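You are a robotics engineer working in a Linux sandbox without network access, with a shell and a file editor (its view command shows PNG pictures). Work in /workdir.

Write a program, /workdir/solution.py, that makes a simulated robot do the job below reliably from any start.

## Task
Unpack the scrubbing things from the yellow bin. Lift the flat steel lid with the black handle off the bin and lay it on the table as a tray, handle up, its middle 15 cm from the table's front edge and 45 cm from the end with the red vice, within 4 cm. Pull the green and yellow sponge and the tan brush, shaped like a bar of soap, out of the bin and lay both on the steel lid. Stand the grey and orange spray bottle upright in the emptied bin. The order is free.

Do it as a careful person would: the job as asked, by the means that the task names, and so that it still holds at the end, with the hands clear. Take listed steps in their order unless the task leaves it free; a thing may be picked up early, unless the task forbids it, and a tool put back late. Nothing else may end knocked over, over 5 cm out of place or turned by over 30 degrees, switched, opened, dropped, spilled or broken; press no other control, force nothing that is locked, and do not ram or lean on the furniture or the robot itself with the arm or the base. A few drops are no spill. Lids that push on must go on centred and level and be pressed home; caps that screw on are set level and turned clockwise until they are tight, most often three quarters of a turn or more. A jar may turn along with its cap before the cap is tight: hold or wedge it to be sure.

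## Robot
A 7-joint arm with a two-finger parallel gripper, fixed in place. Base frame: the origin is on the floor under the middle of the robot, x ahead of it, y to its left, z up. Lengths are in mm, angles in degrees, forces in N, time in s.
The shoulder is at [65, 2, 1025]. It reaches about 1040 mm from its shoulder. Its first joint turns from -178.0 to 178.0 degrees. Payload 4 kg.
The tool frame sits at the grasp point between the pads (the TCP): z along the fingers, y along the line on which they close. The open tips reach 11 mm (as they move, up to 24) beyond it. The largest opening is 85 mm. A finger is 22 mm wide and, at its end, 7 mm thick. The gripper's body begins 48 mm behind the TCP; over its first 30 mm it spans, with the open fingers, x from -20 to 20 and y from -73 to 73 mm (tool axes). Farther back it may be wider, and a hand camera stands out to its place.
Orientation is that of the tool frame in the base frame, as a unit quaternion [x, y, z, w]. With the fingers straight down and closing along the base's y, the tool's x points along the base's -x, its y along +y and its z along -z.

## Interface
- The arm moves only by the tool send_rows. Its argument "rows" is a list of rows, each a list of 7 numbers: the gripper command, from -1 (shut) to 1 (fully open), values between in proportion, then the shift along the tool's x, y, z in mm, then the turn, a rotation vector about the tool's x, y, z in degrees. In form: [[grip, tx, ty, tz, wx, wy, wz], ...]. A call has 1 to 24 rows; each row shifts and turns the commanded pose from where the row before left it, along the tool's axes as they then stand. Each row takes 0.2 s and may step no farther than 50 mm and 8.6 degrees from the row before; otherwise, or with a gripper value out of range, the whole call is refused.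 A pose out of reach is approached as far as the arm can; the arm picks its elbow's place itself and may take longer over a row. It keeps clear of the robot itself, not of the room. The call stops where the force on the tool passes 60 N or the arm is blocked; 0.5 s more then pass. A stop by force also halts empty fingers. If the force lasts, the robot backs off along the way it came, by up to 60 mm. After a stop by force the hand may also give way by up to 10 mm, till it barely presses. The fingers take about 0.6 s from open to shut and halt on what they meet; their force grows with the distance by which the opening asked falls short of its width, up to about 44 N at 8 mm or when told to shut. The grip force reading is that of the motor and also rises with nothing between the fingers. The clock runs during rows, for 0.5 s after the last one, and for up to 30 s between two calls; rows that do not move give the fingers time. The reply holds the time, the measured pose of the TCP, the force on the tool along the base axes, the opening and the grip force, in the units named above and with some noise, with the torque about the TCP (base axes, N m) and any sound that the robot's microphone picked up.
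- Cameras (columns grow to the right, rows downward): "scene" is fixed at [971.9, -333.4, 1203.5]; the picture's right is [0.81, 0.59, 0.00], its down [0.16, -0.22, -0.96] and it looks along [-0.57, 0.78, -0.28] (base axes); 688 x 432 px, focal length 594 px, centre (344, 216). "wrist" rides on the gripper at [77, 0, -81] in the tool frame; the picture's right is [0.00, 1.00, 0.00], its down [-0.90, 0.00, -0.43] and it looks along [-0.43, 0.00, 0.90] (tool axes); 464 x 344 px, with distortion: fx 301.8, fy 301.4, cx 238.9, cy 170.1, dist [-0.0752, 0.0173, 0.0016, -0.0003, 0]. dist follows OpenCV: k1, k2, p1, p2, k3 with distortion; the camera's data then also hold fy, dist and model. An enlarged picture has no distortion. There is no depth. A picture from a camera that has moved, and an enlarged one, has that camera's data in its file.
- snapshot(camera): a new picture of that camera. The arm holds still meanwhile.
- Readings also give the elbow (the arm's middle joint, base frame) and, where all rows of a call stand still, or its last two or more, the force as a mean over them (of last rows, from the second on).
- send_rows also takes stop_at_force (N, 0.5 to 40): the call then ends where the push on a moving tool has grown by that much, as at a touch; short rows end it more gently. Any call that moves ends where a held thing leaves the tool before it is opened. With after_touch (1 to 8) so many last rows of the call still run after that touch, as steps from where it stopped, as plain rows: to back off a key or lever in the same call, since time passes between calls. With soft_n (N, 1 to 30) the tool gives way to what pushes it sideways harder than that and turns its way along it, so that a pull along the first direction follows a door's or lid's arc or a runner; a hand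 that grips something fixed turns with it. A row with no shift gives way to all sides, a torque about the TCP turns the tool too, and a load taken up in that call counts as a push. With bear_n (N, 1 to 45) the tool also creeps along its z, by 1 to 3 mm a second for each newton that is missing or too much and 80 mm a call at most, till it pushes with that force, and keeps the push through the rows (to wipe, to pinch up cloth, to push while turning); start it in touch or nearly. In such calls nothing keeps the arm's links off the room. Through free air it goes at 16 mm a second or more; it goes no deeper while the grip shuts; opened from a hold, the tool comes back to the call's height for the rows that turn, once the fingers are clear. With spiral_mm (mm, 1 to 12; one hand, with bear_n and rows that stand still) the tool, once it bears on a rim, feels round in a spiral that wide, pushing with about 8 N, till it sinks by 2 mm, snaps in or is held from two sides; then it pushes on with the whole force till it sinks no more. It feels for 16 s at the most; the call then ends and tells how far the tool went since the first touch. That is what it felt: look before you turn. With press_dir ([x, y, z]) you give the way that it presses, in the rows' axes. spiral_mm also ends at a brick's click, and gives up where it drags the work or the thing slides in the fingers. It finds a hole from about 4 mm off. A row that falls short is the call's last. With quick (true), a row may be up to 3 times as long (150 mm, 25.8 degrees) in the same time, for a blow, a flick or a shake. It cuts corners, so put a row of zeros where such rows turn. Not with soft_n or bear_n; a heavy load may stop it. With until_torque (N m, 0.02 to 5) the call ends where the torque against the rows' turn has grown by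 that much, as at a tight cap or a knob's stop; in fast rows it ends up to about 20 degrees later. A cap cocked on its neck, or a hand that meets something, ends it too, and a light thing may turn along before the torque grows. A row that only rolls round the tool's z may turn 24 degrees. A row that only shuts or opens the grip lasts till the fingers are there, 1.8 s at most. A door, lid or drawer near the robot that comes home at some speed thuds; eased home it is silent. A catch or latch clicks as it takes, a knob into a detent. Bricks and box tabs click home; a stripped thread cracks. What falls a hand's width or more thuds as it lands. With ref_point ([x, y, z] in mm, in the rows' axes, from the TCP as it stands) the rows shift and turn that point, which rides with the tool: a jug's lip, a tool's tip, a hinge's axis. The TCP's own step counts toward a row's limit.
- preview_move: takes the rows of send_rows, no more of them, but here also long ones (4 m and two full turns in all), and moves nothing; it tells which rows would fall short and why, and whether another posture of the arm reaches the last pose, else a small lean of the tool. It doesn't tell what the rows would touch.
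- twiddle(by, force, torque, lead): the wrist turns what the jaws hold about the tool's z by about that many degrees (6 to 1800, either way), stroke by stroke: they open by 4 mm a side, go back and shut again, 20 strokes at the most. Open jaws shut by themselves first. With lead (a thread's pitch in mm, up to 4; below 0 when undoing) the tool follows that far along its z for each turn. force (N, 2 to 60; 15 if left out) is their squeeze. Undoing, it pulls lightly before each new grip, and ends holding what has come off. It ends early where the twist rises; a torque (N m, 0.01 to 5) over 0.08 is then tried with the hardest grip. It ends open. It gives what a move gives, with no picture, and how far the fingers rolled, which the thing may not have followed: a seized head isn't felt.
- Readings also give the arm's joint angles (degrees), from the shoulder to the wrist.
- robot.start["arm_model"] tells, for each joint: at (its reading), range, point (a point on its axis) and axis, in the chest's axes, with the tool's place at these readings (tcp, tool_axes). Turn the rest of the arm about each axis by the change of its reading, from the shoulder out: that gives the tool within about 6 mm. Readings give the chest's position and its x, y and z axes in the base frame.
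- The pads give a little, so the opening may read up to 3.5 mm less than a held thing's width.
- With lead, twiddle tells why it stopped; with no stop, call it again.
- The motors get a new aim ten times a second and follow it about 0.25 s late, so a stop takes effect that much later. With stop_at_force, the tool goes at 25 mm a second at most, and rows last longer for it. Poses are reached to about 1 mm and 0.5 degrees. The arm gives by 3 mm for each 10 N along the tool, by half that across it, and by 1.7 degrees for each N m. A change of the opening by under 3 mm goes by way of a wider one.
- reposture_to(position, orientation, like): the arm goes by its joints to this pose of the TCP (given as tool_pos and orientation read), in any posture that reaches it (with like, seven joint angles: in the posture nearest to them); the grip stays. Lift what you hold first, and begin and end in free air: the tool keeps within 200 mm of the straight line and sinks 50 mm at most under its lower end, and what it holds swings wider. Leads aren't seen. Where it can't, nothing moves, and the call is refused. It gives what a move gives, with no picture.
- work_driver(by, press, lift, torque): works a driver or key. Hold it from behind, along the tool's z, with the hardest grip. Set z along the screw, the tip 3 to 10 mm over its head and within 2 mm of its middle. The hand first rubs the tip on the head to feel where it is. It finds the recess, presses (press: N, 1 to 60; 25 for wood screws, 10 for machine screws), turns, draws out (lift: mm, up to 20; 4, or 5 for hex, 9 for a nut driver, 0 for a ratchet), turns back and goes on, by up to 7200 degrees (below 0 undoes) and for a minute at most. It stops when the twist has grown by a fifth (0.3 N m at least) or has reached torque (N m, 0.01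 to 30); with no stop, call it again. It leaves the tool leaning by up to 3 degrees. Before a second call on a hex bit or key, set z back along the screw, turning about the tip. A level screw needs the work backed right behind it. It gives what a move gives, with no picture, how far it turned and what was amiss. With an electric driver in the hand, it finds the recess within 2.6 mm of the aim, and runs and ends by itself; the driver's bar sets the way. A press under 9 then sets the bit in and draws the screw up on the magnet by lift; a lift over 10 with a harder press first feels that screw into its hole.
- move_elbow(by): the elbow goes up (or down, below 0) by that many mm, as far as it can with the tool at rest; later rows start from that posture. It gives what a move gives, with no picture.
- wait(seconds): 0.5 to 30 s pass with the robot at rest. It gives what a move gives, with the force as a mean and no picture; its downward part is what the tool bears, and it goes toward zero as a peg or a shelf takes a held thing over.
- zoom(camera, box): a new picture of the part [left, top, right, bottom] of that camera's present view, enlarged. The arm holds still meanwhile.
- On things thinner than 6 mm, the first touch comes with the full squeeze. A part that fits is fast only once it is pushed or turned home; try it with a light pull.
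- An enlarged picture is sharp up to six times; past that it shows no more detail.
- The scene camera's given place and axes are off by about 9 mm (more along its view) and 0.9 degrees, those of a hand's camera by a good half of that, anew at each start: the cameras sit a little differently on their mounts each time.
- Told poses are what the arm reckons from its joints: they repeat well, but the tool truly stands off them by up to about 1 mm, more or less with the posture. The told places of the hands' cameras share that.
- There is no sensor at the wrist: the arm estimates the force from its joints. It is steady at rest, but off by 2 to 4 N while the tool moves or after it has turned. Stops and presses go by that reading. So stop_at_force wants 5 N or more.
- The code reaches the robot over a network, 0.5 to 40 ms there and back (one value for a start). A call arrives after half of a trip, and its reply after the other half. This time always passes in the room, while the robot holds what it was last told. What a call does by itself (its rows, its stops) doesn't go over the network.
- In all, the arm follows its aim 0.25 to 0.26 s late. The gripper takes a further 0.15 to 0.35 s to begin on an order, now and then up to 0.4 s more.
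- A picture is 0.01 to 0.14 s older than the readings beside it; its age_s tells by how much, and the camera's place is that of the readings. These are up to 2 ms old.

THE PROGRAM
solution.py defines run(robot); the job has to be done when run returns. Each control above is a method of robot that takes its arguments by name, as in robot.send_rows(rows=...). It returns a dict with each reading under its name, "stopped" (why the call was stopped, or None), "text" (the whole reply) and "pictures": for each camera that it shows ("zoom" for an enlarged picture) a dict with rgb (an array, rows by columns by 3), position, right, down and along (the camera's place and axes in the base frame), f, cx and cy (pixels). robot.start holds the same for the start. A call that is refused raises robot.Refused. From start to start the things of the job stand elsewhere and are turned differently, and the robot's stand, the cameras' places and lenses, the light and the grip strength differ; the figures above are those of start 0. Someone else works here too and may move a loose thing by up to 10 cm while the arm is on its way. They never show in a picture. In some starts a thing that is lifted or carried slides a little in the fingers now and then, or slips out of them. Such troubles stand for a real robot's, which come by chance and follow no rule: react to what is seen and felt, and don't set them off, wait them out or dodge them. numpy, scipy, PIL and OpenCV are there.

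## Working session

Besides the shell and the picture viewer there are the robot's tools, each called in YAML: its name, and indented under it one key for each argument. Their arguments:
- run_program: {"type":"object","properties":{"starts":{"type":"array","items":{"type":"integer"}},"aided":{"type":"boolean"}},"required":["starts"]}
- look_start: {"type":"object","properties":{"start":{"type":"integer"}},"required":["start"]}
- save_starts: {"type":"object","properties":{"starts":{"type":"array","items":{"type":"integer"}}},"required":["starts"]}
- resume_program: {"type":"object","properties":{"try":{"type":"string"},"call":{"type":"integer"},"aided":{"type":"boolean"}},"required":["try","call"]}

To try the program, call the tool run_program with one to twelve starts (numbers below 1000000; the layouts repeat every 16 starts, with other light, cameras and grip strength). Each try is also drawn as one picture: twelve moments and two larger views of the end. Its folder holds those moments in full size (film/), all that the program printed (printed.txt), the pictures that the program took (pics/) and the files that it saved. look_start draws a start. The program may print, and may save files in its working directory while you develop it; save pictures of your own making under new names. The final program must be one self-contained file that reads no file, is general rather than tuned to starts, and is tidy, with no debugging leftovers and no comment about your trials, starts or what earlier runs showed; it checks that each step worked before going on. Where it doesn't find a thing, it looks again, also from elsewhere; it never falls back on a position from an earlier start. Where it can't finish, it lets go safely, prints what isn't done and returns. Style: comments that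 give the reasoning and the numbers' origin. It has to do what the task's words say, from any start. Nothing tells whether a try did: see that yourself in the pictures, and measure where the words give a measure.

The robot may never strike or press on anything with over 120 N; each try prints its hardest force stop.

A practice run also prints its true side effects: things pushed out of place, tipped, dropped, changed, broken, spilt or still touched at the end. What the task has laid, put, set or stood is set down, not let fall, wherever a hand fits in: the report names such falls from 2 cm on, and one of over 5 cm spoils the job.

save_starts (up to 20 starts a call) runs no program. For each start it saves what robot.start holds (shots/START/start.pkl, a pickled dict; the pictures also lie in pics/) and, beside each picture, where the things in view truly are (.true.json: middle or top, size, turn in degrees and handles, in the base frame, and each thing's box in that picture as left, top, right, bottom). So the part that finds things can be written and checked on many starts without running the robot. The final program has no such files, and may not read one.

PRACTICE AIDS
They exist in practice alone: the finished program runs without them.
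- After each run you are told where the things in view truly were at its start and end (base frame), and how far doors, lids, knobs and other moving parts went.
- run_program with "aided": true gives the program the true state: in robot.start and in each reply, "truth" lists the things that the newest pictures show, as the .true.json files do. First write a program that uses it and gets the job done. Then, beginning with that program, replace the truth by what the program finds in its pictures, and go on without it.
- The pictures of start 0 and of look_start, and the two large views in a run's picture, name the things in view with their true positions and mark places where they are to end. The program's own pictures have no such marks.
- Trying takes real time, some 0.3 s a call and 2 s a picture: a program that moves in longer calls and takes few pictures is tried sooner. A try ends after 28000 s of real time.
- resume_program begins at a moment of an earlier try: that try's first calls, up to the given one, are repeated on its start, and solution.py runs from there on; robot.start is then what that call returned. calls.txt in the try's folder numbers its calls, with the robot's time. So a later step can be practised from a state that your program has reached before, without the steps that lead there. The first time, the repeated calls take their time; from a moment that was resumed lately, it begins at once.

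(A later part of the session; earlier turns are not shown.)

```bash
            x, y, _ = to_local(bin_place, self.on_level(pixels, bin_place.z + RIM)).T
            self.free *= ((x > -98) & (abs(y) < 68)).reshape(self.free.shape)

    def colour(self, name):
        """For each pixel, from -1 (surely not) to 1 (surely), whether it has that colour."""
        if name not in self.maps:
            hue, saturation, value = cv2.split(cv2.cvtColor(cv2.GaussianBlur(self.rgb, (0, 0), 0.8), cv2.COLOR_RGB2HSV))
            red, _, blue = cv2.split(cv2.GaussianBlur(self.rgb, (0, 0), 1.2))
            # Floor, steel and the bottle's plastic are 7 to 10 % bluer than the wood; 4 % parts them.
            cool = ((blue - red) / (value + 0.02) - 0.04) / 0.03
            light = value / np.percentile(value, 70)
            if name == 'black':  # thin, and much darker than what is round it
                tests = [(0.6 - value / (cv2.morphologyEx(value, cv2.MORPH_CLOSE, np.ones((41, 41))) + 1e-3)) / 0.15]
            elif name == 'white':
                tests = [np.maximum(cool, self.glare), (light - 0.58) / 0.1]
            elif name == 'grey':
                tests = [cool, (0.3 - abs(light - 0.52)) / 0.1]
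            elif name == 'wood':
                tests = [-cool, (0.25 - saturation) / 0.05, (light - 0.35) / 0.1]
            else:
                middle, spread, least, most = COLOURS[name]
                tests = [(spread - abs(wrap(hue - middle))) / 4, (saturation - least) / 0.08,
                         (most - saturation) / 0.08, (value - 0.06) / 0.04]
            self.maps[name] = np.clip(np.min(tests, axis=0), -1, 1).astype('f4')
        return self.maps[name]

    def blobs(self, colour, z):
        """The patches of a colour, if they lie at height z: (area in mm2, xy), the largest first."""
        count, _, stats, middles = cv2.connectedComponentsWithStats((self.colour(colour) * self.free > 0).astype('u1'))
        if count < 2:
            return []
        points = self.on_level(middles[1:], z)
        areas = stats[1:, cv2.CC_STAT_AREA] * ((points - self.p) @ self.axes[:, 2] / self.lens[0, 0]) ** 2
        return [(areas[i], points[i, :2]) for i in np.argsort(-areas) if distance(points[i], self.p) < 2500]

    def outline_match(self, thing, place, band):
        """Draw the thing, and test a band of pixels on both sides of each colour's outline.

        Returns the weight that agrees less that which does not, the weight in view, and all of it.
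        """
        solids = sorted(((colour, to_world(place, points)) for colour, points in thing.parts),
                        key=lambda solid: -distance(solid[1].mean(0), self.p))
        drawn = [(colour, self.project(points)) for colour, points in solids]
        pixels = np.vstack([points for _, points in drawn]).astype(int)
        low, high = pixels.min(0) - 2 * band, pixels.max(0) + 2 * band
        if (high < 0).any() or (low > self.free.shape[::-1]).any():
            return np.zeros(3)
        hulls = [(colour, cv2.convexHull(((points - low) * 16).astype('i4'))) for colour, points in drawn]

        def crop(image):
            return cv2.warpAffine(image, np.c_[np.eye(2), -low], tuple(high - low), flags=cv2.INTER_NEAREST)

        total, free = np.zeros(3), crop(self.free)
        for wanted in {colour for colour, _ in hulls}:
            mask = np.zeros(free.shape, 'u1')
            for colour, hull in hulls:
                cv2.fillConvexPoly(mask, hull, 255 * (colour == wanted), cv2.LINE_AA, 4)
            mask = mask.astype('f4') / 255
            weight = mask - cv2.blur(mask, (2 * band + 1, 2 * band + 1))
            total += (weight * free * crop(self.colour(wanted))).sum(), abs(weight * free).sum(), abs(weight).sum()
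        return total


def agreement(thing, place, pictures, band=6):
    """How well the outlines agree, up to 1.  A match that is partly hidden counts for less."""
    match, in_view, whole = np.sum([picture.outline_match(thing, place, band) for picture in pictures], axis=0)
    return match / (np.sqrt(in_view * whole) + 10)


def settle(thing, place, pictures, steps=(8, 4, 2, 1, 0.5)):
    """Shift and turn the place, in ever smaller steps, till the outlines agree best."""
    lever = max(abs(points[:, 0]).max() for _, points in thing.parts)
    for step in steps:
        band = int(max(6, 1.5 * step))
        best = agreement(thing, place, pictures, band)
        for _ in range(12):
            tries = [place._replace(xy=place.xy + step * heading(place.yaw + a)) for a in range(0, 360, 90)]
            tries += [place._replace(yaw=place.yaw + np.degrees(side * step / lever)) for side in (-1, 1)]
            scores = [agreement(thing, tried, pictures, band) for tried in tries]
            if max(scores) <= best:
                break
            best, place = max(scores), tries[np.argmax(scores)]
    return best, place


def best_first(scored):
    return sorted(scored, key=lambda entry: -entry[0])


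def locate(name, pictures, z):
    """The best match of a thing that stands at height z: (score, place)."""
    thing, starts, picks = THINGS[name], [], []
    for (x, height), picture in product(thing.marks, pictures):
        for area, xy in picture.blobs(thing.parts[0][0], z + height)[:12]:
            if area > 60:
                turned = [Place(xy - x * heading(yaw), z, yaw) for yaw in range(0, thing.period, 15)]
                starts += best_first((agreement(thing, place, pictures, 12), place) for place in turned)[:4]
    for _, place in best_first(settle(thing, place, pictures, (16, 8, 4)) for _, place in best_first(starts)[:12]):
        if all(distance(place.xy, other.xy) > 10 or abs(wrap(place.yaw - other.yaw)) > 15 for other in picks):
            picks.append(place)
    if name == 'bin' and picks:  # only the notch tells its front from its back
        picks.insert(1, picks[0]._replace(yaw=picks[0].yaw + 180))
    matches = [settle(thing, place, pictures) for place in picks[:4]]
    if name == 'lid':  # a cable can look like the handle, but has no plate round it
        matches = [fit_plate(pictures, place)[:2] for _, place in matches]
    return best_first(matches + [(0, None)])[0]


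def plate_rim(place, grown=0):
    """Points along the edge of the lid's plate, and their outward normals."""
    length, width, thickness = THINGS['lid'].size
    points, normals = [], []
    for side in (-1, 1):
        for x in np.arange(8 - length / 2, length / 2 - 7, 6):
            points.append((x, side * (width / 2 + grown), thickness))
            normals.append((0, side, 0))
        for y in np.arange(6 - width / 2, width / 2 - 5, 6):
            points.append((side * (length / 2 + grown), y, thickness))
            normals.append((side, 0, 0))
    return to_world(place, points), np.array(normals) @ spin(place.yaw).T


def rim_edges(picture, place, reach):
    """The sharpest change of tone within reach of each rim point: its pixel, which points have one, which show."""
    points, normals = plate_rim(place)
    lines = points[:, None] + np.arange(-reach - 1, reach + 1.1, 0.5)[:, None] * normals[:, None]
    tones = np.mean([picture.sample(picture.rgb, lines + k * np.cross(UP, normals)[:, None]) for k in (-2, 0, 2)], 0)
    jumps = np.linalg.norm(tones[:, 4:] - tones[:, :-4], axis=2)
    sharpest = jumps.argmax(1)
    showing = picture.sample(picture.free, lines).min(1) > 0.99
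    found = showing & (jumps.max(1) > 0.025) & (sharpest > 0) & (sharpest < jumps.shape[1] - 1)
    return picture.project(lines[np.arange(len(lines)), sharpest + 2])[found], found, showing


def fit_plate(pictures, place, calibrate=False):
    """Fit the plate's outline to edges, as bare steel has no colour of its own.

    With calibrate, the camera's mount is fitted too: its error moves with the hand and the lid
    does not, so views from several sides tell the two apart.
    Returns the share of the visible rim that has an edge within 1.5 mm, the place and the mount.
    """
    # Unknowns: x, y, yaw, how much blur widens the plate, and the mount, which is about 5 mm and
    # half a degree off in all.
    spread = np.array([20, 20, 10, 1] + [3, 3, 4, 0.3, 0.3, 0.3] * calibrate)
    guess = np.r_[place.xy, place.yaw, np.zeros(len(spread) - 3)]

    def misses(x):
        points, normals = plate_rim(Place(x[:2], place.z, x[2]), x[3])
        out = []
        for picture, (pixels, found, _) in zip(pictures, edges):
            if calibrate:
                picture.remount(x[4:])
            if found.any():
                out += list(((picture.on_level(pixels, points[0, 2]) - points[found]) * normals[found]).sum(1))
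        return np.array(out)

    fit = guess
    for reach in (12, 6, 3):
        edges = [rim_edges(picture, Place(fit[:2], place.z, fit[2]), reach) for picture in pictures]
        cap = reach / 4  # so that stray edges have little say
        fit = least_squares(lambda x: np.r_[cap * np.tanh(misses(x) / cap) / 1.3, (x - guess) / spread], fit).x
        close = (abs(misses(fit)) < 1.5).sum()
    showing = sum(edge[2].sum() for edge in edges)
    return close / max(showing, 80), Place(fit[:2], place.z, fit[2]), fit[4:]


def table_edge(pictures, origin, normal, offsets, span):
    """The line across which the wood begins, going along the normal from the origin.

    Returns the length over which that is seen, and the offset.  Offsets are 3 mm apart, and span
    lists the places along the line, 20 mm apart.
    """
    grid = to_world(Place(origin, TABLE, normal), np.stack(np.broadcast_arrays(offsets[:, None], span, 0), -1))
    seen = sum(picture.sample(picture.free, grid) for picture in pictures)
    wood = sum(picture.sample(picture.free * picture.colour('wood'), grid) for picture in pictures)
    wood /= np.maximum(seen, 0.01)
    steps = np.zeros(len(offsets))
    for k in range(1, 7):
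        both = (seen[2 * k:] > 0.5) & (seen[:-2 * k] > 0.5)
        steps[k:-k] += ((wood[2 * k:] - wood[:-2 * k]) * both).sum(1) * 20 / 12
    return steps.max(), offsets[steps.argmax()]


# ---------------------------------------------------------------- moving

class Arm:
    """Straight moves of the tool, and what the arm can reach."""

    def __init__(self, robot):
        self.robot, self.state, self.grip = robot, robot.start, 1.0
        self.shoulder = np.array([60., 0., 1025.])

    @property
    def opening(self):
        return self.state['gripper_width']

    @property
    def pose(self):
        axes = Rotation.from_quat(self.state['orientation']).as_matrix()
        yaw, roll, lean = Rotation.from_matrix(axes * (1, -1, -1)).as_euler('ZXY', degrees=True)
        return Pose(np.array(self.state['tool_pos'], float), yaw, -lean, roll)

    def azimuth(self, point):
        return bearing(point[:2] - self.shoulder[:2])

    def reaches(self, pose):
        """The wrist's centre is 310 behind the TCP, and the links to it are 421 and 314 long.

        The limits keep the elbow bent, the wrist's bend under 112 and its roll off its stops.
        """
        fingers = tool_axes(pose)[:, 2]
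        line = pose.p - 310 * fingers - self.shoulder
        span = np.linalg.norm(line)
        if not (300 < span < 722 and -130 < wrap(pose.yaw - self.azimuth(pose.p)) < 150):
            return False
        slope = np.arcsin(line[2] / span) - np.arccos((span ** 2 + 314 ** 2 - 421 ** 2) / (2 * span * 314))
        forearm = np.r_[heading(bearing(line)) * np.cos(slope), np.sin(slope)]
        return forearm @ fingers > np.cos(np.radians(112))

    def between(self, a, b, shares):
        """Poses on the line from a to b.  The hand turns the way that does not wind up the wrist."""
        at_a, at_b = self.azimuth(a.p), self.azimuth(b.p)
        turn = wrap(at_b - at_a) + wrap(b.yaw - at_b) - wrap(a.yaw - at_a)
        return [Pose(a.p + s * (b.p - a.p), a.yaw + s * turn, a.lean + s * (b.lean - a.lean),
                     a.roll + s * (b.roll - a.roll)) for s in shares]

    def send(self, rows, **options):
        self.state = self.robot.send_rows(rows=np.array(rows, float).tolist(), **options)
        return self.state['stopped']

    def move(self, goal, speed=200, **options):
        """Go straight to the goal at that many mm/s.  Returns why it stopped short, or None."""
        last = self.pose
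        turn = np.linalg.norm(np.subtract(self.between(last, goal, [1])[0][1:], last[1:]))
        # A row takes 0.2 s and may turn by 8.6 degrees.  Longer moves ease in and out.
        count = int(np.ceil(max(distance(goal.p, last.p) / (0.2 * speed), turn / min(8, speed / 22), 0.1)))
        steps = np.array([1.] * count if options or count < 2 else [0.3, 0.7] + [1.] * (count - 1) + [0.7, 0.3])
        rows = []
        for pose in self.between(last, goal, np.cumsum(steps) / steps.sum()):
            back = tool_axes(last).T
            rows.append([self.grip, *back @ (pose.p - last.p),
                         *Rotation.from_matrix(back @ tool_axes(pose)).as_rotvec(degrees=True)])
            last = pose
        for first in range(0, len(rows), 24):
            stopped = self.send(rows[first:first + 24], **options)
            if stopped:
                return stopped
        return None

    def go(self, goal, speed=200):
        """A move on which nothing should be met or lost."""
        stopped = self.move(goal, speed)
        if stopped:
            raise Setback(stopped)

    def feel(self, goal, force):
        """Creep to the goal.  Returns how far short of it the hand was held up.

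        The force reading wanders by up to 4 N, so a touch counts only if a second try gets no farther.
        """
        short = np.inf
        while self.move(goal, 22, stop_at_force=force):
            short, before = distance(goal.p, self.pose.p), short
            if short > before - 3:
                return short
        return 0

    def open_to(self, opening):
        """The fingers start up to 0.75 s late, so wait till they have come to rest."""
        self.grip = np.clip(opening / 42.5 - 1, -1, 1)
        for _ in range(4):
            before = self.opening
            self.send([[self.grip, 0, 0, 0, 0, 0, 0]] * 3)
            if abs(self.opening - opening) < 1.5 or abs(self.opening - before) < 0.5:
                break


# ---------------------------------------------------------------- the job

class Job:
    def __init__(self, robot):
        self.robot, self.arm = robot, Arm(robot)
        self.cast, self.mount = np.ones(3), np.zeros(6)
        self.at = {}          # where each thing was last seen or left
        self.fixtures = []    # further obstacles
        self.goal = None      # the lid's place on the table
        self.load = np.zeros((0, 3))  # points of the held thing, in tool axes
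        self.undone = ['lid', 'brush', 'sponge', 'bottle']

    # ---- getting about

    def obstacles(self, *but):
        return self.fixtures + [block for name, place in self.at.items() if name not in but
                                for block in columns(name, place)]

    def lifted(self, pose, z):
        """The pose brought up to height z, and drawn in toward the shoulder till it is in reach."""
        inward = -np.r_[heading(self.arm.azimuth(pose.p)), 0]
        high = raised(pose, max(0, z - pose.p[2]))
        poses = (high._replace(p=high.p + k * inward) for k in range(0, 300, 10))
        return next((q for q in poses if self.arm.reaches(q)), high)

    def travel(self, goal, speed=200):
        """Go by the lowest route that keeps 30 mm from everything, or no less than its ends do."""
        arm, start = self.arm, self.arm.pose
        skin = np.vstack([hand_points(arm.opening), self.load])
        # The odds and ends on the table are under 70 mm high; the bottle may be anywhere till it is seen.
        blocks = self.obstacles() + [Block(np.zeros(2), 0, 4e3, 4e3, TABLE + (70 if 'bottle' in self.at else 230))]
        needed = np.minimum(30, np.minimum(*(clearances(on_tool(end, skin), blocks) for end in (start, goal))) - 2)
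        routes = [[goal]]
        for z in max(start.p[2], goal.p[2]) + np.arange(0, 300, 30):
            up, over = self.lifted(start, z), self.lifted(goal, z)
            routes.append([up, over, goal])

        def shortfall(route):
            way = [q for a, b in zip([start] + route, route) for q in arm.between(a, b, np.linspace(0, 1, 20))]
            return max(0, (needed - clearances(np.array([on_tool(q, skin) for q in way]), blocks)).max())

        for pose in min(routes, key=shortfall):
            now = arm.pose
            if distance(pose.p, now.p) > 3 or abs(wrap(np.subtract(pose[1:], now[1:]))).max() > 1:
                arm.go(pose, speed)

    def viewpoint(self, target, away, slant=0, turn=0):
        """A pose from which the camera sees the target from that far, slanting off the vertical.

        The camera sits at (77, 0, -81).  The middle of its view above the fingers is 18 degrees off their line.
        """
        azimuth, skin, blocks = self.arm.azimuth(target), hand_points(85), self.obstacles()
        sight = np.r_[-heading(18)[1], 0, heading(18)[0]]
        options = product(range(0, 50, 5), (0, 30, 60, 90), (1, 0.6, 0), (0, 60))
        for extra, inward, share, farther in sorted(options, key=lambda o: o[0] + o[1] / 8 - 40 * o[2] + o[3] / 4):
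            pose = Pose(np.zeros(3), azimuth + turn * share, 18 + slant + extra)
            camera = on_tool(pose, (away + farther) * sight + (77, 0, -81))
            pose = pose._replace(p=target - camera - np.r_[inward * heading(azimuth), 0])
            if self.arm.reaches(pose) and clearances(on_tool(pose, skin), blocks).min() > 25:
                return pose
        return None

    # ---- looking

    def picture(self, shot=None, pose=None):
        shot, pose = shot or self.robot.snapshot(camera='wrist')['pictures']['wrist'], pose or self.arm.pose
        picture = Picture(shot, self.cast, self.mount)
        for solid in finger_solids(self.arm.opening) + [self.load] * bool(len(self.load)):
            picture.hide(on_tool(pose, solid))
        return picture

    def look(self, xy, z, *views):
        """Pictures of a point, one for each (distance, slant, turn) that is in reach."""
        pictures = []
        for view in views:
            pose = self.viewpoint(np.r_[xy, z], *view)
            if pose:
                self.travel(pose)
                if self.arm.grip < 1:
                    self.arm.open_to(85)
                pictures.append(self.picture())
        return pictures

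    def sweep(self, azimuths):
        """Overviews from 600 mm above the table, each some 70 degrees wide.  They also give the colour cast."""
        shots = []
        for azimuth in azimuths:
            self.travel(Pose(np.r_[self.arm.shoulder[:2] + 380 * heading(azimuth), TABLE + 490], azimuth, 48))
            shots.append((self.robot.snapshot(camera='wrist')['pictures']['wrist'], self.arm.pose))
        if self.goal is None:
            self.cast = colour_cast([shot for shot, _ in shots])
        return [self.picture(shot, pose) for shot, pose in shots]

    def host(self, name):
        """The bin or the lid, if the thing is believed to be in or on it."""
        for other in ('bin', 'lid'):
            if name != other and name != 'bin' and other in self.at:
                if inset(np.r_[self.at[name].xy, 0], other, self.at[other]) > 0:
                    return other
        return None

    def spot(self, name, pictures):
        """Take the thing's place from the pictures, if they show it."""
        if name == 'lid':
            score, place = best_first(locate(name, pictures, z) for z in (TABLE + RIM, TABLE))[0]
        else:
            score, place = locate(name, pictures, TABLE + 2 * (name != 'bin'))
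        if score < THINGS[name].sure:
            return False
        self.at[name] = place
        if name not in ('lid', 'bin'):
            self.at[name] = place._replace(z=TABLE + {'bin': FLOOR, 'lid': 3, None: 0}[self.host(name)])
        return True

    def close_look(self, name, xy):
        if name == 'bottle':  # from above, its head hides the rest
            return self.look(xy, TABLE + 170, (330, 35, 35), (330, 35, -35))
        return self.look(xy, TABLE + 70, (400,))

    def find(self, name):
        """Look at the thing from close by; if it has gone, round about and then over the whole table."""
        def searches():
            xy = self.at[self.host(name) if name in ('brush', 'sponge') and self.host(name) else name].xy
            yield xy, self.close_look(name, xy)
            for point in [self.at[other].xy for other in (name, 'bin', 'lid') if other in self.at]:
                for view in ((520, 0, 0), (450, 25, 50), (450, 25, -50)):
                    yield None, self.look(point, TABLE + 70, view)
            for azimuth in self.arm.azimuth(xy) + np.array([0, -30, -60, 30, 60]):
                yield None, self.sweep([azimuth])

        for aim, pictures in searches():
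            if self.spot(name, pictures):
                if aim is None or distance(aim, self.at[name].xy) > 90:
                    pictures = self.close_look(name, self.at[name].xy)
                    if not self.spot(name, pictures):
                        continue
                if name in ('brush', 'sponge') and self.host(name) == 'bin':
                    for other in {'bin', 'brush', 'sponge'} - {name}:
                        self.spot(other, pictures)
                return
        raise Setback(f'the {name} is not to be seen')

    def still_there(self, name):
        """From the hand's present place, check that the thing has not been moved."""
        picture, thing, believed = self.picture(), THINGS[name], self.at[name]
        if name in ('brush', 'sponge') and self.host(name) == 'bin':
            picture.hide_outside(self.at['bin'])
        score, place = settle(thing, believed, [picture], (4, 2, 1))
        x, y, _ = abs(to_local(believed, np.r_[place.xy, 0]))
        if score < 0.15 or x > 14 or y > 7 or abs(place.yaw - believed.yaw) > 9:
            raise Setback(f'the {name} is no longer where it was seen')

    # ---- the survey

    def survey(self):
        scene = self.robot.start['pictures']['scene']
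        hints = [xy for area, xy in Picture(scene, colour_cast([scene])).blobs('yellow', TABLE + 55) if area > 4000]
        middle = self.arm.azimuth(hints[0] if hints else self.arm.pose.p)
        self.travel(self.lifted(self.arm.pose, TABLE + 420))
        self.arm.open_to(85)
        overviews = self.sweep(middle + np.arange(-66, 67, 33))
        self.find_lid(hints + [xy for picture in overviews for area, xy in picture.blobs('yellow', TABLE + 55)
                               if area > 1500], overviews)
        for picture in overviews:
            picture.remount(self.mount)
        self.measure_table(overviews)
        self.at['bottle'] = best_first(locate('bottle', [picture], TABLE) for picture in overviews)[0][1] or self.at['bin']
        self.find('bottle')

    def find_lid(self, hints, overviews):
        """Find the lid on the bin, and calibrate the wrist camera on it."""
        for xy in hints[:6] + [picture.on_level([picture.lens[:2, 2]], TABLE)[0, :2] for picture in overviews]:
            if self.spot('lid', self.look(xy, TABLE + RIM, (450,))):
                lid = self.at['lid']
                # Opposite turns give the sideways error, two distances part shift from tilt, a slant gives depth.
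                views = self.look(lid.xy, lid.z, (340, 0, 100), (280,), (380, 28), (340, 0, -100))
                support, place, mount = fit_plate(views, lid, calibrate=True)
                if support > THINGS['lid'].sure:
                    self.mount, self.at['lid'] = mount, place
                    self.at['bin'] = place._replace(z=TABLE)
                    return
        raise Setback('the lid is not to be seen')

    def measure_table(self, pictures):
        """Find the front edge, the vice and the end beside it, and from them the lid's goal."""
        lid, azimuth = self.at['lid'].xy, self.arm.azimuth(self.at['lid'].xy)
        offsets, span = np.arange(-450., 0, 3), np.arange(-1000, 1001, 20)
        for again in range(3):
            # The front edge is the one between the robot and the bin.
            normal = azimuth
            for turns in (np.arange(-75, 76, 2.5), np.arange(-2.5, 2.6, 0.25)):
                length, offset, normal = max((*table_edge(pictures, lid, a, offsets, span), a) for a in normal + turns)
            front = Place(lid + offset * heading(normal), TABLE, normal)
            reds = [blob for picture in pictures for blob in picture.blobs('red', TABLE + 55) if blob[0] > 4000]
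            if length > 400 and reds:
                vice = best_first(reds)[0][1]
                along = to_local(front, np.r_[vice, 0])[1]
                side = np.sign(along)
                pictures += self.look(to_world(front, (200, along, 0))[:2], TABLE, (620 - 60 * again, 28))
                # The end is square to the front edge, and within 250 mm of the vice.
                length, offset = table_edge(pictures, to_world(front, (300, along, 0))[:2], normal - 90 * side,
                                            np.arange(-250., 250, 3), np.arange(-280, 281, 20))
                if length > 120:
                    goal = to_world(front, (FROM_FRONT, along - side * (offset + FROM_END), 0))[:2]
                    self.goal = Place(goal, TABLE, normal + 90)
                    self.fixtures = [Block(vice, normal, 300, 240, TABLE + 150)]
                    return
            pictures += self.sweep(np.clip(azimuth + np.array([-85, -45, 45, 85]) + 12 * again, -140, 140))
        raise Setback('the edges of the table are not to be seen')

    # ---- planning

    def roomiest(self, options, opening, blocks, rise):
        """Of (cost, pose, ...) options, those in reach, as (cost, clearance, pose, ...) with the best first.

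        Coming within 12 mm of a block adds to the cost.
        """
        skin, out = hand_points(opening), []
        for cost, pose, *rest in options:
            if self.arm.reaches(pose) and self.arm.reaches(raised(pose, rise)):
                room = clearances(on_tool(pose, skin), blocks)
                out.append((cost + (np.maximum(0, 12 - room) ** 2).sum() / 4, room.min(), pose, *rest))
        return sorted(out, key=lambda option: option[0])

    def rise(self, name, place):
        """How far above its grasp the hand comes and goes: the thing's foot then clears what is round it."""
        by_bin = inset(np.r_[place.xy, 0], 'bin', self.at['bin']) > -30 and place.z < TABLE + RIM
        return RIM + (50 if name == 'bottle' else 25) if by_bin else 60 if name == 'bottle' or place.z > TABLE + 50 else 100

    def grasps(self, name, place):
        """The ways to take the thing from above, across its width."""
        _, width, height = THINGS[name].size
        if name == 'lid':  # the pads' middle on the handle's bar, the tips 6 mm off the plate
            options = [(abs(lean) / 5, Pose(to_world(place, (0, 0, 33)), place.yaw + flip, lean))
                       for flip, lean in product((0, 180), range(-20, 21, 5))]
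        elif name == 'bottle':  # the head's flat sides over the neck, clear of the trigger, the tips just above the collar
            options = [(abs(lean) / 5 + abs(twist), Pose(to_world(place, (0, 0, 209)), place.yaw + flip + twist, lean))
                       for flip, lean, twist in product((0, 180), range(-45, 46, 5), range(-30, 31, 10))]
        else:  # the hand barely fits the bin, so it may lean, roll and grip off the middle or less deep
            options = [(abs(lean) / 5 + abs(roll) / 2 + abs(x) / 4 + (20 - deep) * 1.5,
                        Pose(to_world(place, (x, 0, height + tip_reach(width) - deep)), place.yaw + flip, lean, roll))
                       for flip, lean, roll, x, deep in product((0, 180), (-20, -10, -5, 0, 5, 10, 20), (-12, -6, 0, 6, 12),
                                                                (-20, -10, 0, 10, 20), (16, 20))]
        return self.roomiest(options, GRIPS[name].open, self.obstacles(name), self.rise(name, place))

    def berths(self, name, yaw):
        """The places where the thing may end, as (cost, place)."""
        if name == 'lid':  # lengthwise along the edge if it fits; up to 20 mm of the 40 allowed may go to clear the bin
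            return [(abs(x) / 2 + 10 * (turn % 180 > 0), Place(to_world(self.goal, (x, 0, 0))[:2], TABLE, self.goal.yaw + turn))
                    for turn, x in product(range(0, 360, 90), range(-20, 21, 5))]
        if name == 'bottle':
            box = self.at['bin']
            return [(abs(wrap(box.yaw + turn - yaw)) / 40 + 3 * (turn % 90 > 0), Place(box.xy, TABLE + FLOOR, box.yaw + turn))
                    for turn in range(0, 360, 30)]
        lid, out = self.at['lid'], []
        for turn, x, y in product(range(0, 360, 90), range(-90, 91, 10), range(-50, 51, 10)):
            place = Place(to_world(lid, (x, y, 0))[:2], lid.z + 3, lid.yaw + turn)
            margin = inset(footprint(name, place), 'lid', lid)
            if margin > 5:
                out.append((max(0, 16 - margin) ** 2 / 4 + abs(wrap(place.yaw - yaw)) / 90, place))
        return out

    def set_downs(self, name, place, grasp):
        """The poses from which a thing, taken at that place with that grasp, can be let go where it belongs."""
        hold = to_local(place, grasp.p)
        options = []
        for cost, berth in self.berths(name, place.yaw):
            blocks = [block for block in self.obstacles(name) if block.top > berth.z + 1]
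            room = clearances(footprint(name, berth), blocks).min()
            if room > 4:  # the thing aligns with the pads, so a roll is taken out again
                options.append((cost + max(0, 18 - room) ** 2 / 4,
                                Pose(to_world(berth, hold), grasp.yaw + berth.yaw - place.yaw, grasp.lean), berth))
        if not options:
            return []
        blocks = [block for block in self.obstacles(name) if block.top > TABLE + FLOOR + 1]
        ranked = self.roomiest(options, GRIPS[name].open + 6, blocks, self.rise(name, options[0][2]))
        return [(pose, berth) for _, room, pose, berth in ranked if room > 1]

    # ---- handling

    def drag_clear(self, name):
        """Slide the brush or the sponge, with the shut fingertips on its back, to where the hand fits round it."""
        arm, place, blocks = self.arm, self.at[name], self.obstacles(name)
        tall = [block for block in blocks if block.top > place.z + 1]
        ends = []
        for turn, length in product(range(0, 360, 45), (15, 30, 45)):
            end = place._replace(xy=place.xy + length * heading(self.at['bin'].yaw + turn))
            way = [footprint(name, place._replace(xy=xy)) for xy in np.linspace(place.xy, end.xy, 6)]
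            # The ledge is far above the floor, so the thing may start under it.
            if clearances(np.array(way), tall).min() >= min(0, clearances(way[0], tall).min()) - 2:
                ends += [(cost + length / 5, end) for cost, *_ in self.grasps(name, end)[:1]]
        if not ends:
            raise Setback(f'there is no room to slide the {name}')
        shift = np.r_[min(ends, key=lambda end: end[0])[1].xy - place.xy, 0]
        options = []
        for turn, lean, roll in product(range(0, 360, 90), (-10, 0, 10), range(-20, 21, 5)):
            pose = Pose(np.zeros(3), self.at['bin'].yaw + turn, lean, roll)
            tips = on_tool(pose, prism(-11, 11, 14, 24, 24))
            pose = pose._replace(p=to_world(place, (0, 0, THINGS[name].size[2])) - np.r_[tips.mean(0)[:2], tips[:, 2].min()])
            options.append(((abs(lean) + abs(roll)) / 5, pose))
        # A block moved back by the shift stands to the start of the stroke as the block does to its end.
        ranked = self.roomiest(options, 0, blocks + [b._replace(xy=b.xy - shift[:2]) for b in blocks], 150)
        if not ranked or ranked[0][1] < 0:
            raise Setback(f'the hand cannot get at the {name}')
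        touch = ranked[0][2]
        self.travel(raised(touch, 130))
        arm.open_to(0)
        if arm.feel(raised(touch, 10), 8):
            raise Setback(f'the hand met something above the {name}')
        # 5 mm into the sponge is about 3 N, too little to take the bin along; the hard brush stops the hand.
        depth = 1 if arm.move(raised(touch, -5), 15, stop_at_force=5) else 0
        touch = touch._replace(p=np.r_[touch.p[:2], arm.pose.p[2] - depth])
        arm.go(touch, 15)
        arm.go(touch._replace(p=touch.p + shift), 25)
        self.at[name] = place._replace(xy=place.xy + shift[:2])

    def holds(self, name):
        return GRIPS[name].least < self.arm.opening < GRIPS[name].most

    def take(self, name, grasp):
        """Come down round the thing, looking twice on the way, and grip it."""
        arm = self.arm
        self.travel(raised(grasp, self.rise(name, self.at[name])))
        arm.open_to(GRIPS[name].open)
        for height in (38, 0):  # at 38 mm the tips are just above the thing
            self.still_there(name)
            if arm.feel(raised(grasp, height), 8) > 4:
                raise Setback(f'the hand met something above the {name}')
        arm.open_to(GRIPS[name].shut)
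        if not self.holds(name):
            raise Setback(f'the fingers did not close on the {name}')

    def set_down(self, name, pose, berth):
        """Lower the thing till it bears, which is early if it has slid in the fingers, and let go."""
        short = self.arm.feel(raised(pose, -8), 6) - 8
        if not self.holds(name):
            raise Setback(f'the {name} left the fingers')
        if short > (45 if name == 'bottle' else 30):
            return False
        self.at[name] = berth
        return True

    def carry(self, name, place, grasp):
        arm, rise = self.arm, self.rise(name, place)
        # Under the bin's ledge, draw the thing 8 mm clear of it on the way up.
        ledge = to_local(self.at['bin'], footprint(name, place))[:, 0].min() + 93
        out = np.r_[max(0, -ledge) * heading(self.at['bin'].yaw), 0] * (place.z == TABLE + FLOOR)
        for height in (40, rise):
            arm.go(grasp._replace(p=grasp.p + out + height * UP), 70)
        for _ in range(3):
            if not self.holds(name):
                raise Setback(f'the {name} left the fingers')
            choices = self.set_downs(name, place, grasp)
            if not choices:
                break
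            pose, berth = choices[0]
            above = raised(pose, self.rise(name, berth))
            self.travel(above, 130)
            if name != 'lid' and self.target_moved('bin' if name == 'bottle' else 'lid'):
                continue
            if self.set_down(name, pose, berth):
                return
            arm.go(above, 70)
        self.travel(raised(grasp._replace(p=grasp.p + out), rise), 130)
        self.set_down(name, grasp._replace(p=grasp.p + out, roll=0), place)
        raise Setback(f'there was no room to set the {name} down, so it was put back')

    def target_moved(self, name):
        """Look past the held thing at the bin or the lid."""
        believed = self.at[name]
        if self.spot(name, [self.picture()]) and distance(self.at[name].xy, believed.xy) > 12:
            return True
        self.at[name] = believed
        return False

    def transfer(self, name):
        """Take a thing to where it belongs.  Whatever happens, the hand ends empty and clear."""
        arm, place = self.arm, self.at[name]
        riders = {other: self.at[other] for other in ('brush', 'sponge')
                  if name == 'lid' and other in self.at and self.host(other) == 'lid'}
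        grasps = self.grasps(name, place)
        for other in riders:
            del self.at[other]
        grasp = next((pose for _, room, pose in grasps[:30] if room > 1 and self.set_downs(name, place, pose)), None)
        try:
            if grasp:
                self.take(name, grasp)
                # Clear the way for it as it would hang after a slide of 20 mm.
                solid = to_world(place, np.vstack([points for _, points in THINGS[name].parts]))
                self.load = (np.vstack([footprint(name, place) - 20 * UP, solid]) - grasp.p) @ tool_axes(grasp)
                del self.at[name]
                self.carry(name, place, grasp)
            elif name in ('brush', 'sponge'):
                self.drag_clear(name)
            else:
                raise Setback(f'there is no way to take the {name} to its place')
        finally:
            self.load = np.zeros((0, 3))
            self.at.setdefault(name, place._replace(xy=arm.pose.p[:2]))
            for other, rider in riders.items():
                self.at[other] = rider._replace(xy=self.at['lid'].xy)
            if grasp:
                arm.open_to(GRIPS[name].open + 6 * (self.host(name) != 'bin'))
            # Straight up, till the tips are 30 mm above the bottle, or above the bin's rim.
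            top = TABLE + (230 if name == 'bottle' else RIM + 30 * (name == 'lid')) + 50
            arm.move(raised(arm.pose, max(0, top - arm.pose.p[2])), 100)

    # ---- the rounds

    def in_place(self, name):
        """Look whether the thing is where the task wants it."""
        if name == 'bottle':
            self.find('bin')
        self.find(name)
        place = self.at[name]
        if name == 'lid':
            return place.z == TABLE and distance(place.xy, self.goal.xy) < 28
        if name == 'bottle':
            return self.host(name) == 'bin'
        return self.host(name) == 'lid' and inset(footprint(name, place), 'lid', self.at['lid']) > -3

    def work(self):
        self.survey()
        for name in ('brush', 'sponge'):
            self.at[name] = self.at['bin']._replace(z=TABLE + FLOOR)
        tries = Counter()
        while True:
            self.undone = ['lid', 'brush', 'sponge', 'bottle']
            while self.undone and self.in_place(self.undone[0]):
                self.undone.pop(0)
            if not self.undone:
                return
            name = self.undone[0]
            tries[name] += 1
            if tries[name] > 7:
                raise Setback(f'the {name} would not go to its place')
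            try:
                self.transfer(name)
            except Setback as why:
                print(f'Looking again: {why}.')


def run(robot):
    job = Job(robot)
    try:
        job.work()
        print('Done: the lid is on the table with the brush and the sponge on it, and the bottle stands in the bin.')
    except (Setback, robot.Refused) as why:
        print(f'Stopped: {why}. Not done or not checked: {", ".join(job.undone)}.')
E
cat > dev/tail.py <<'E'


# ======================= development logging (not part of the final program)
import pickle, sys, time, traceback
_run = run
TN = {'lid': 'bath lid', 'brush': 'parts brush', 'bottle': 'degreaser spray', 'bin': 'parts bin', 'sponge': 'sponge'}
class Spy:
    def __init__(s, robot):
        s.r = robot; s.start = robot.start; s.Refused = robot.Refused; s.truth = {}; s.log = []; s.n = 0; s.last = robot.start; s.note(robot.start)
    def note(s, r):
        for t in r.get('truth') or []:
            old = s.truth.get(t['name']); s.truth[t['name']] = t
            if old and t['name'] in TN.values() and (np.abs(np.subtract(old['centre'], t['centre'])).max() > 1 or old.get('tilt') != t.get('tilt')):
                print('      truth', t['name'], old['centre'], '->', t['centre'], t.get('yaw'), t.get('tilt'), 'rel', np.round(np.subtract(t['centre'], s.last['tool_pos'])))
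    def who(s): return '/'.join(f.name for f in traceback.extract_stack()[:-2] if f.name not in ('run', '<module>', 'work', 'send', 'move', 'go', 'inner', 'picture', 'searches'))[-60:]
    def send_rows(s, **k):
        r = s.last = s.r.send_rows(**k); s.n += 1
        print('  #%d t=%.1f' % (s.n, r['time_s']), s.who(), r['tool_pos'], 'F', r['contact_force'], 'w', r['gripper_width'], r['finger_force'], np.round(r['joint angles']).astype(int), r['stopped'] or '', r.get('sound') or r.get('sounds') or '')
        s.note(r); return r
    def snapshot(s, **k):
        r = s.r.snapshot(**k); s.n += 1; s.note(r)
        print('  #%d pic %d' % (s.n, len(s.log)), s.who())
        s.log.append(dict(name=str(len(s.log)), who=s.who(), pic=r['pictures'][k['camera']], last={a: v for a, v in s.last.items() if a not in ('pictures', 'truth')}, truth=dict(s.truth)))
        return r
def _trace(name, show):
    f = globals()[name]
    def inner(*a, **k):
        r = f(*a, **k); show(a, k, r); return r
    globals()[name] = inner
def run(robot):
    real = sys.stdout; sys.stdout = open('out.txt', 'w', buffering=1); np.set_printoptions(precision=1, suppress=True, linewidth=200)
    spy = Spy(robot); jobs = []
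    def loc(a, k, r):
        t = spy.truth.get(TN[a[0]])
        print('    locate', a[0], a[2], '%.2f' % r[0], r[1] and (r[1].xy, round(float(r[1].yaw), 1)), 'true', t and (t['centre'], t.get('yaw')))
    _trace('locate', loc)
    _trace('settle', lambda a, k, r: a[3:] == ((4, 2, 1),) and print('    still %.2f' % r[0], to_local(a[1], np.r_[r[1].xy, a[1].z]), round(float(r[1].yaw - a[1].yaw), 1)))
    _trace('fit_plate', lambda a, k, r: k and print('    calibrate %.2f' % r[0], r[1], np.array2string(r[2], precision=2)))
    init = Job.__init__
    def inner(self, r): init(self, r); jobs.append(self)
    Job.__init__ = inner
    try: _run(spy)
    except Exception: traceback.print_exc(file=sys.stdout)
    finally:
        j = jobs[0]; T = spy.truth
        g = np.array(T['vice jaw']['centre'][:2]) + (361, -148) if 'vice jaw' in T else None
        print('GOAL', j.goal, 'true', g)
        pickle.dump(dict(log=spy.log, cast=j.cast, mount=j.mount, scene=robot.start['pictures']['scene']), open('log.pkl', 'wb'))
        sys.stdout = real
        print(''.join(l for l in open('out.txt') if not l.startswith('  '))[-700:])
E
cat > dev/build.sh <<'E'
#!/bin/bash
cd /workdir; if [ "$1" = clean ]; then cp dev/main.py solution.py; else cat dev/main.py dev/tail.py > solution.py; fi
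python3 -c "import ast;ast.parse(open('/workdir/solution.py').read())" && wc -l solution.py
E
chmod +x dev/build.sh; dev/build.sh; python3 -m pyflakes dev/main.py 2>/dev/null
cat > tmp/h.py <<'E'
import sys,pickle; sys.path.insert(0,'dev')
from main import *
np.set_printoptions(precision=0,suppress=True)
for k in range(16):
    s=pickle.load(open(f'shots/{k}/start.pkl','rb')); sc=s['pictures']['scene']
    print(k,[(int(a),xy) for a,xy in Picture(sc,colour_cast([sc])).blobs('yellow',TABLE+55) if a>2000], s['arm_model'].keys() if k==0 else '')
E
python3 tmp/h.py
```

```text
1020 solution.py
0 [(13033, array([525., 297.]))] dict_keys(['at', 'range', 'point', 'axis', 'slides', 'tcp', 'tool_axes'])
1 [(16701, array([375., 558.]))] 
2 [(19452, array([497., 403.]))] 
3 [(11886, array([451., 468.]))] 
4 [(17186, array([504., 342.]))] 
5 [(15539, array([574., 270.]))] 
6 [(21678, array([276., 512.]))] 
7 [(18995, array([426., 330.]))] 
8 [(10539, array([595., 264.]))] 
9 [(14174, array([492., 268.]))] 
10 [(15758, array([527., 360.]))] 
11 [(14785, array([338., 342.]))] 
12 [(15138, array([308., 389.]))] 
13 [(16944, array([466., 418.]))] 
14 [(14541, array([251., 438.]))] 
15 [(11408, array([514., 411.]))] 
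```

run_program:
  starts: [0,8]
  aided: true

```text
start 0: the program ran to its end; ended at 305 s after 135 calls; force stops 0; side effects: none; picture: runs/011_start0/film.png
truly, at the start (base frame, mm): bath lid middle [469.0, 413.0, 901.0], turned -56.0 degrees; sponge middle [503.0, 363.0, 780.0]; parts brush middle [447.0, 446.0, 781.0], turned -56.0 degrees; degreaser spray middle [779.0, 207.0, 872.0], turned 163.0 degrees
truly, at the end (base frame, mm): bath lid middle [214.0, 683.0, 776.0], turned -45.0 degrees; sponge middle [282.0, 642.0, 782.0]; parts brush middle [228.0, 597.0, 783.0], turned -45.0 degrees; degreaser spray middle [779.0, 207.0, 872.0], turned 163.0 degrees
truly, parts that move: degreaser spray trigger turns from 0 (shut) to 20 (open) degrees: -0 at the start, -0 to -0 on the way, -0 at the end; hollow-ended pulley turns from 0 (shut) to 360 (open) degrees: 0 at the start, 0 to 0 on the way, 0 at the end; pinion turns from 0 (shut) to 360 (open) degrees: -0 at the start, -0 to -0 on the way, -0 at the end; motor bell turns from 0 (shut) to 360 (open) degrees: 0.1 at the start, 0.1 to 0.1 on the way, 0.1 at the end; vice jaw slides from 0 (shut) to 80 (open) mm: 0 at the start, 0 to 0 on the way, 0 at the end; tester power key slides from 0 (shut) to 2 (open) mm: -0 at the start, -0 to -0 on the way, -0 at the end; pinion turns from 0 (shut) to 360 (open) degrees: -0 at the start, -0 to -0 on the way, -0 at the end; pinion turns from 0 (shut) to 360 (open) degrees: -0 at the start, -0 to -0 on the way, -0 at the end
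Stopped: the lid is not to be seen. Not done or not checked: lid, brush, sponge, bottle.
GOAL Place(xy=array([214.2, 682.3]), z=760, yaw=np.float64(135.19879875529054)) true [226. 693.]

start 8: the program ran to its end; ended at 329 s after 166 calls; force stops 0; side effects: none; picture: runs/011_start8/film.png
truly, at the start (base frame, mm): bath lid middle [509.0, 270.0, 901.0], turned -34.0 degrees; sponge middle [558.0, 236.0, 780.0]; parts brush middle [476.0, 292.0, 781.0], turned -34.0 degrees; degreaser spray middle [814.0, 70.0, 872.0], turned 161.0 degrees; parts bin middle [521.0, 261.0, 822.0], turned 56.0 degrees
truly, at the end (base frame, mm): bath lid middle [219.0, 619.0, 776.0], turned -45.0 degrees; table front strip top [516.0, 304.0, 760.0], turned -45.0 degrees; sponge middle [550.0, 237.0, 797.0]; parts brush middle [134.0, 630.0, 783.0], turned -45.0 degrees; degreaser spray middle [814.0, 70.0, 872.0], turned 161.0 degrees
truly, parts that move: degreaser spray trigger turns from 0 (shut) to 20 (open) degrees: -0 at the start, -0 to -0 on the way, -0 at the end; pinion turns from 0 (shut) to 360 (open) degrees: -0 at the start, -0 to -0 on the way, -0 at the end; hollow-ended pulley turns from 0 (shut) to 360 (open) degrees: 0 at the start, 0 to 0 on the way, 0 at the end; pinion turns from 0 (shut) to 360 (open) degrees: -0 at the start, -0 to -0 on the way, -0 at the end; pinion turns from 0 (shut) to 360 (open) degrees: -0 at the start, -0 to -0 on the way, -0 at the end; vice jaw slides from 0 (shut) to 80 (open) mm: 0 at the start, 0 to 0 on the way, 0 at the end; tester power key slides from 0 (shut) to 2 (open) mm: -0 at the start, -0 to -0 on the way, -0 at the end; end-stop lever turns from 0 (shut) to 8 (open) degrees: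 -0 at the start, -0 to -0 on the way, -0 at the end
Looking again: the sponge is no longer where it was seen.
Looking again: the sponge is no longer where it was seen.
Looking again: the sponge is no longer where it was seen.
Looking again: the fingers did not close on the sponge.
Stopped: the sponge is not to be seen. Not done or not checked: sponge, bottle.
GOAL Place(xy=array([220.2, 617.6]), z=760, yaw=np.float64(134.8448671760534)) true [226. 622.]
```

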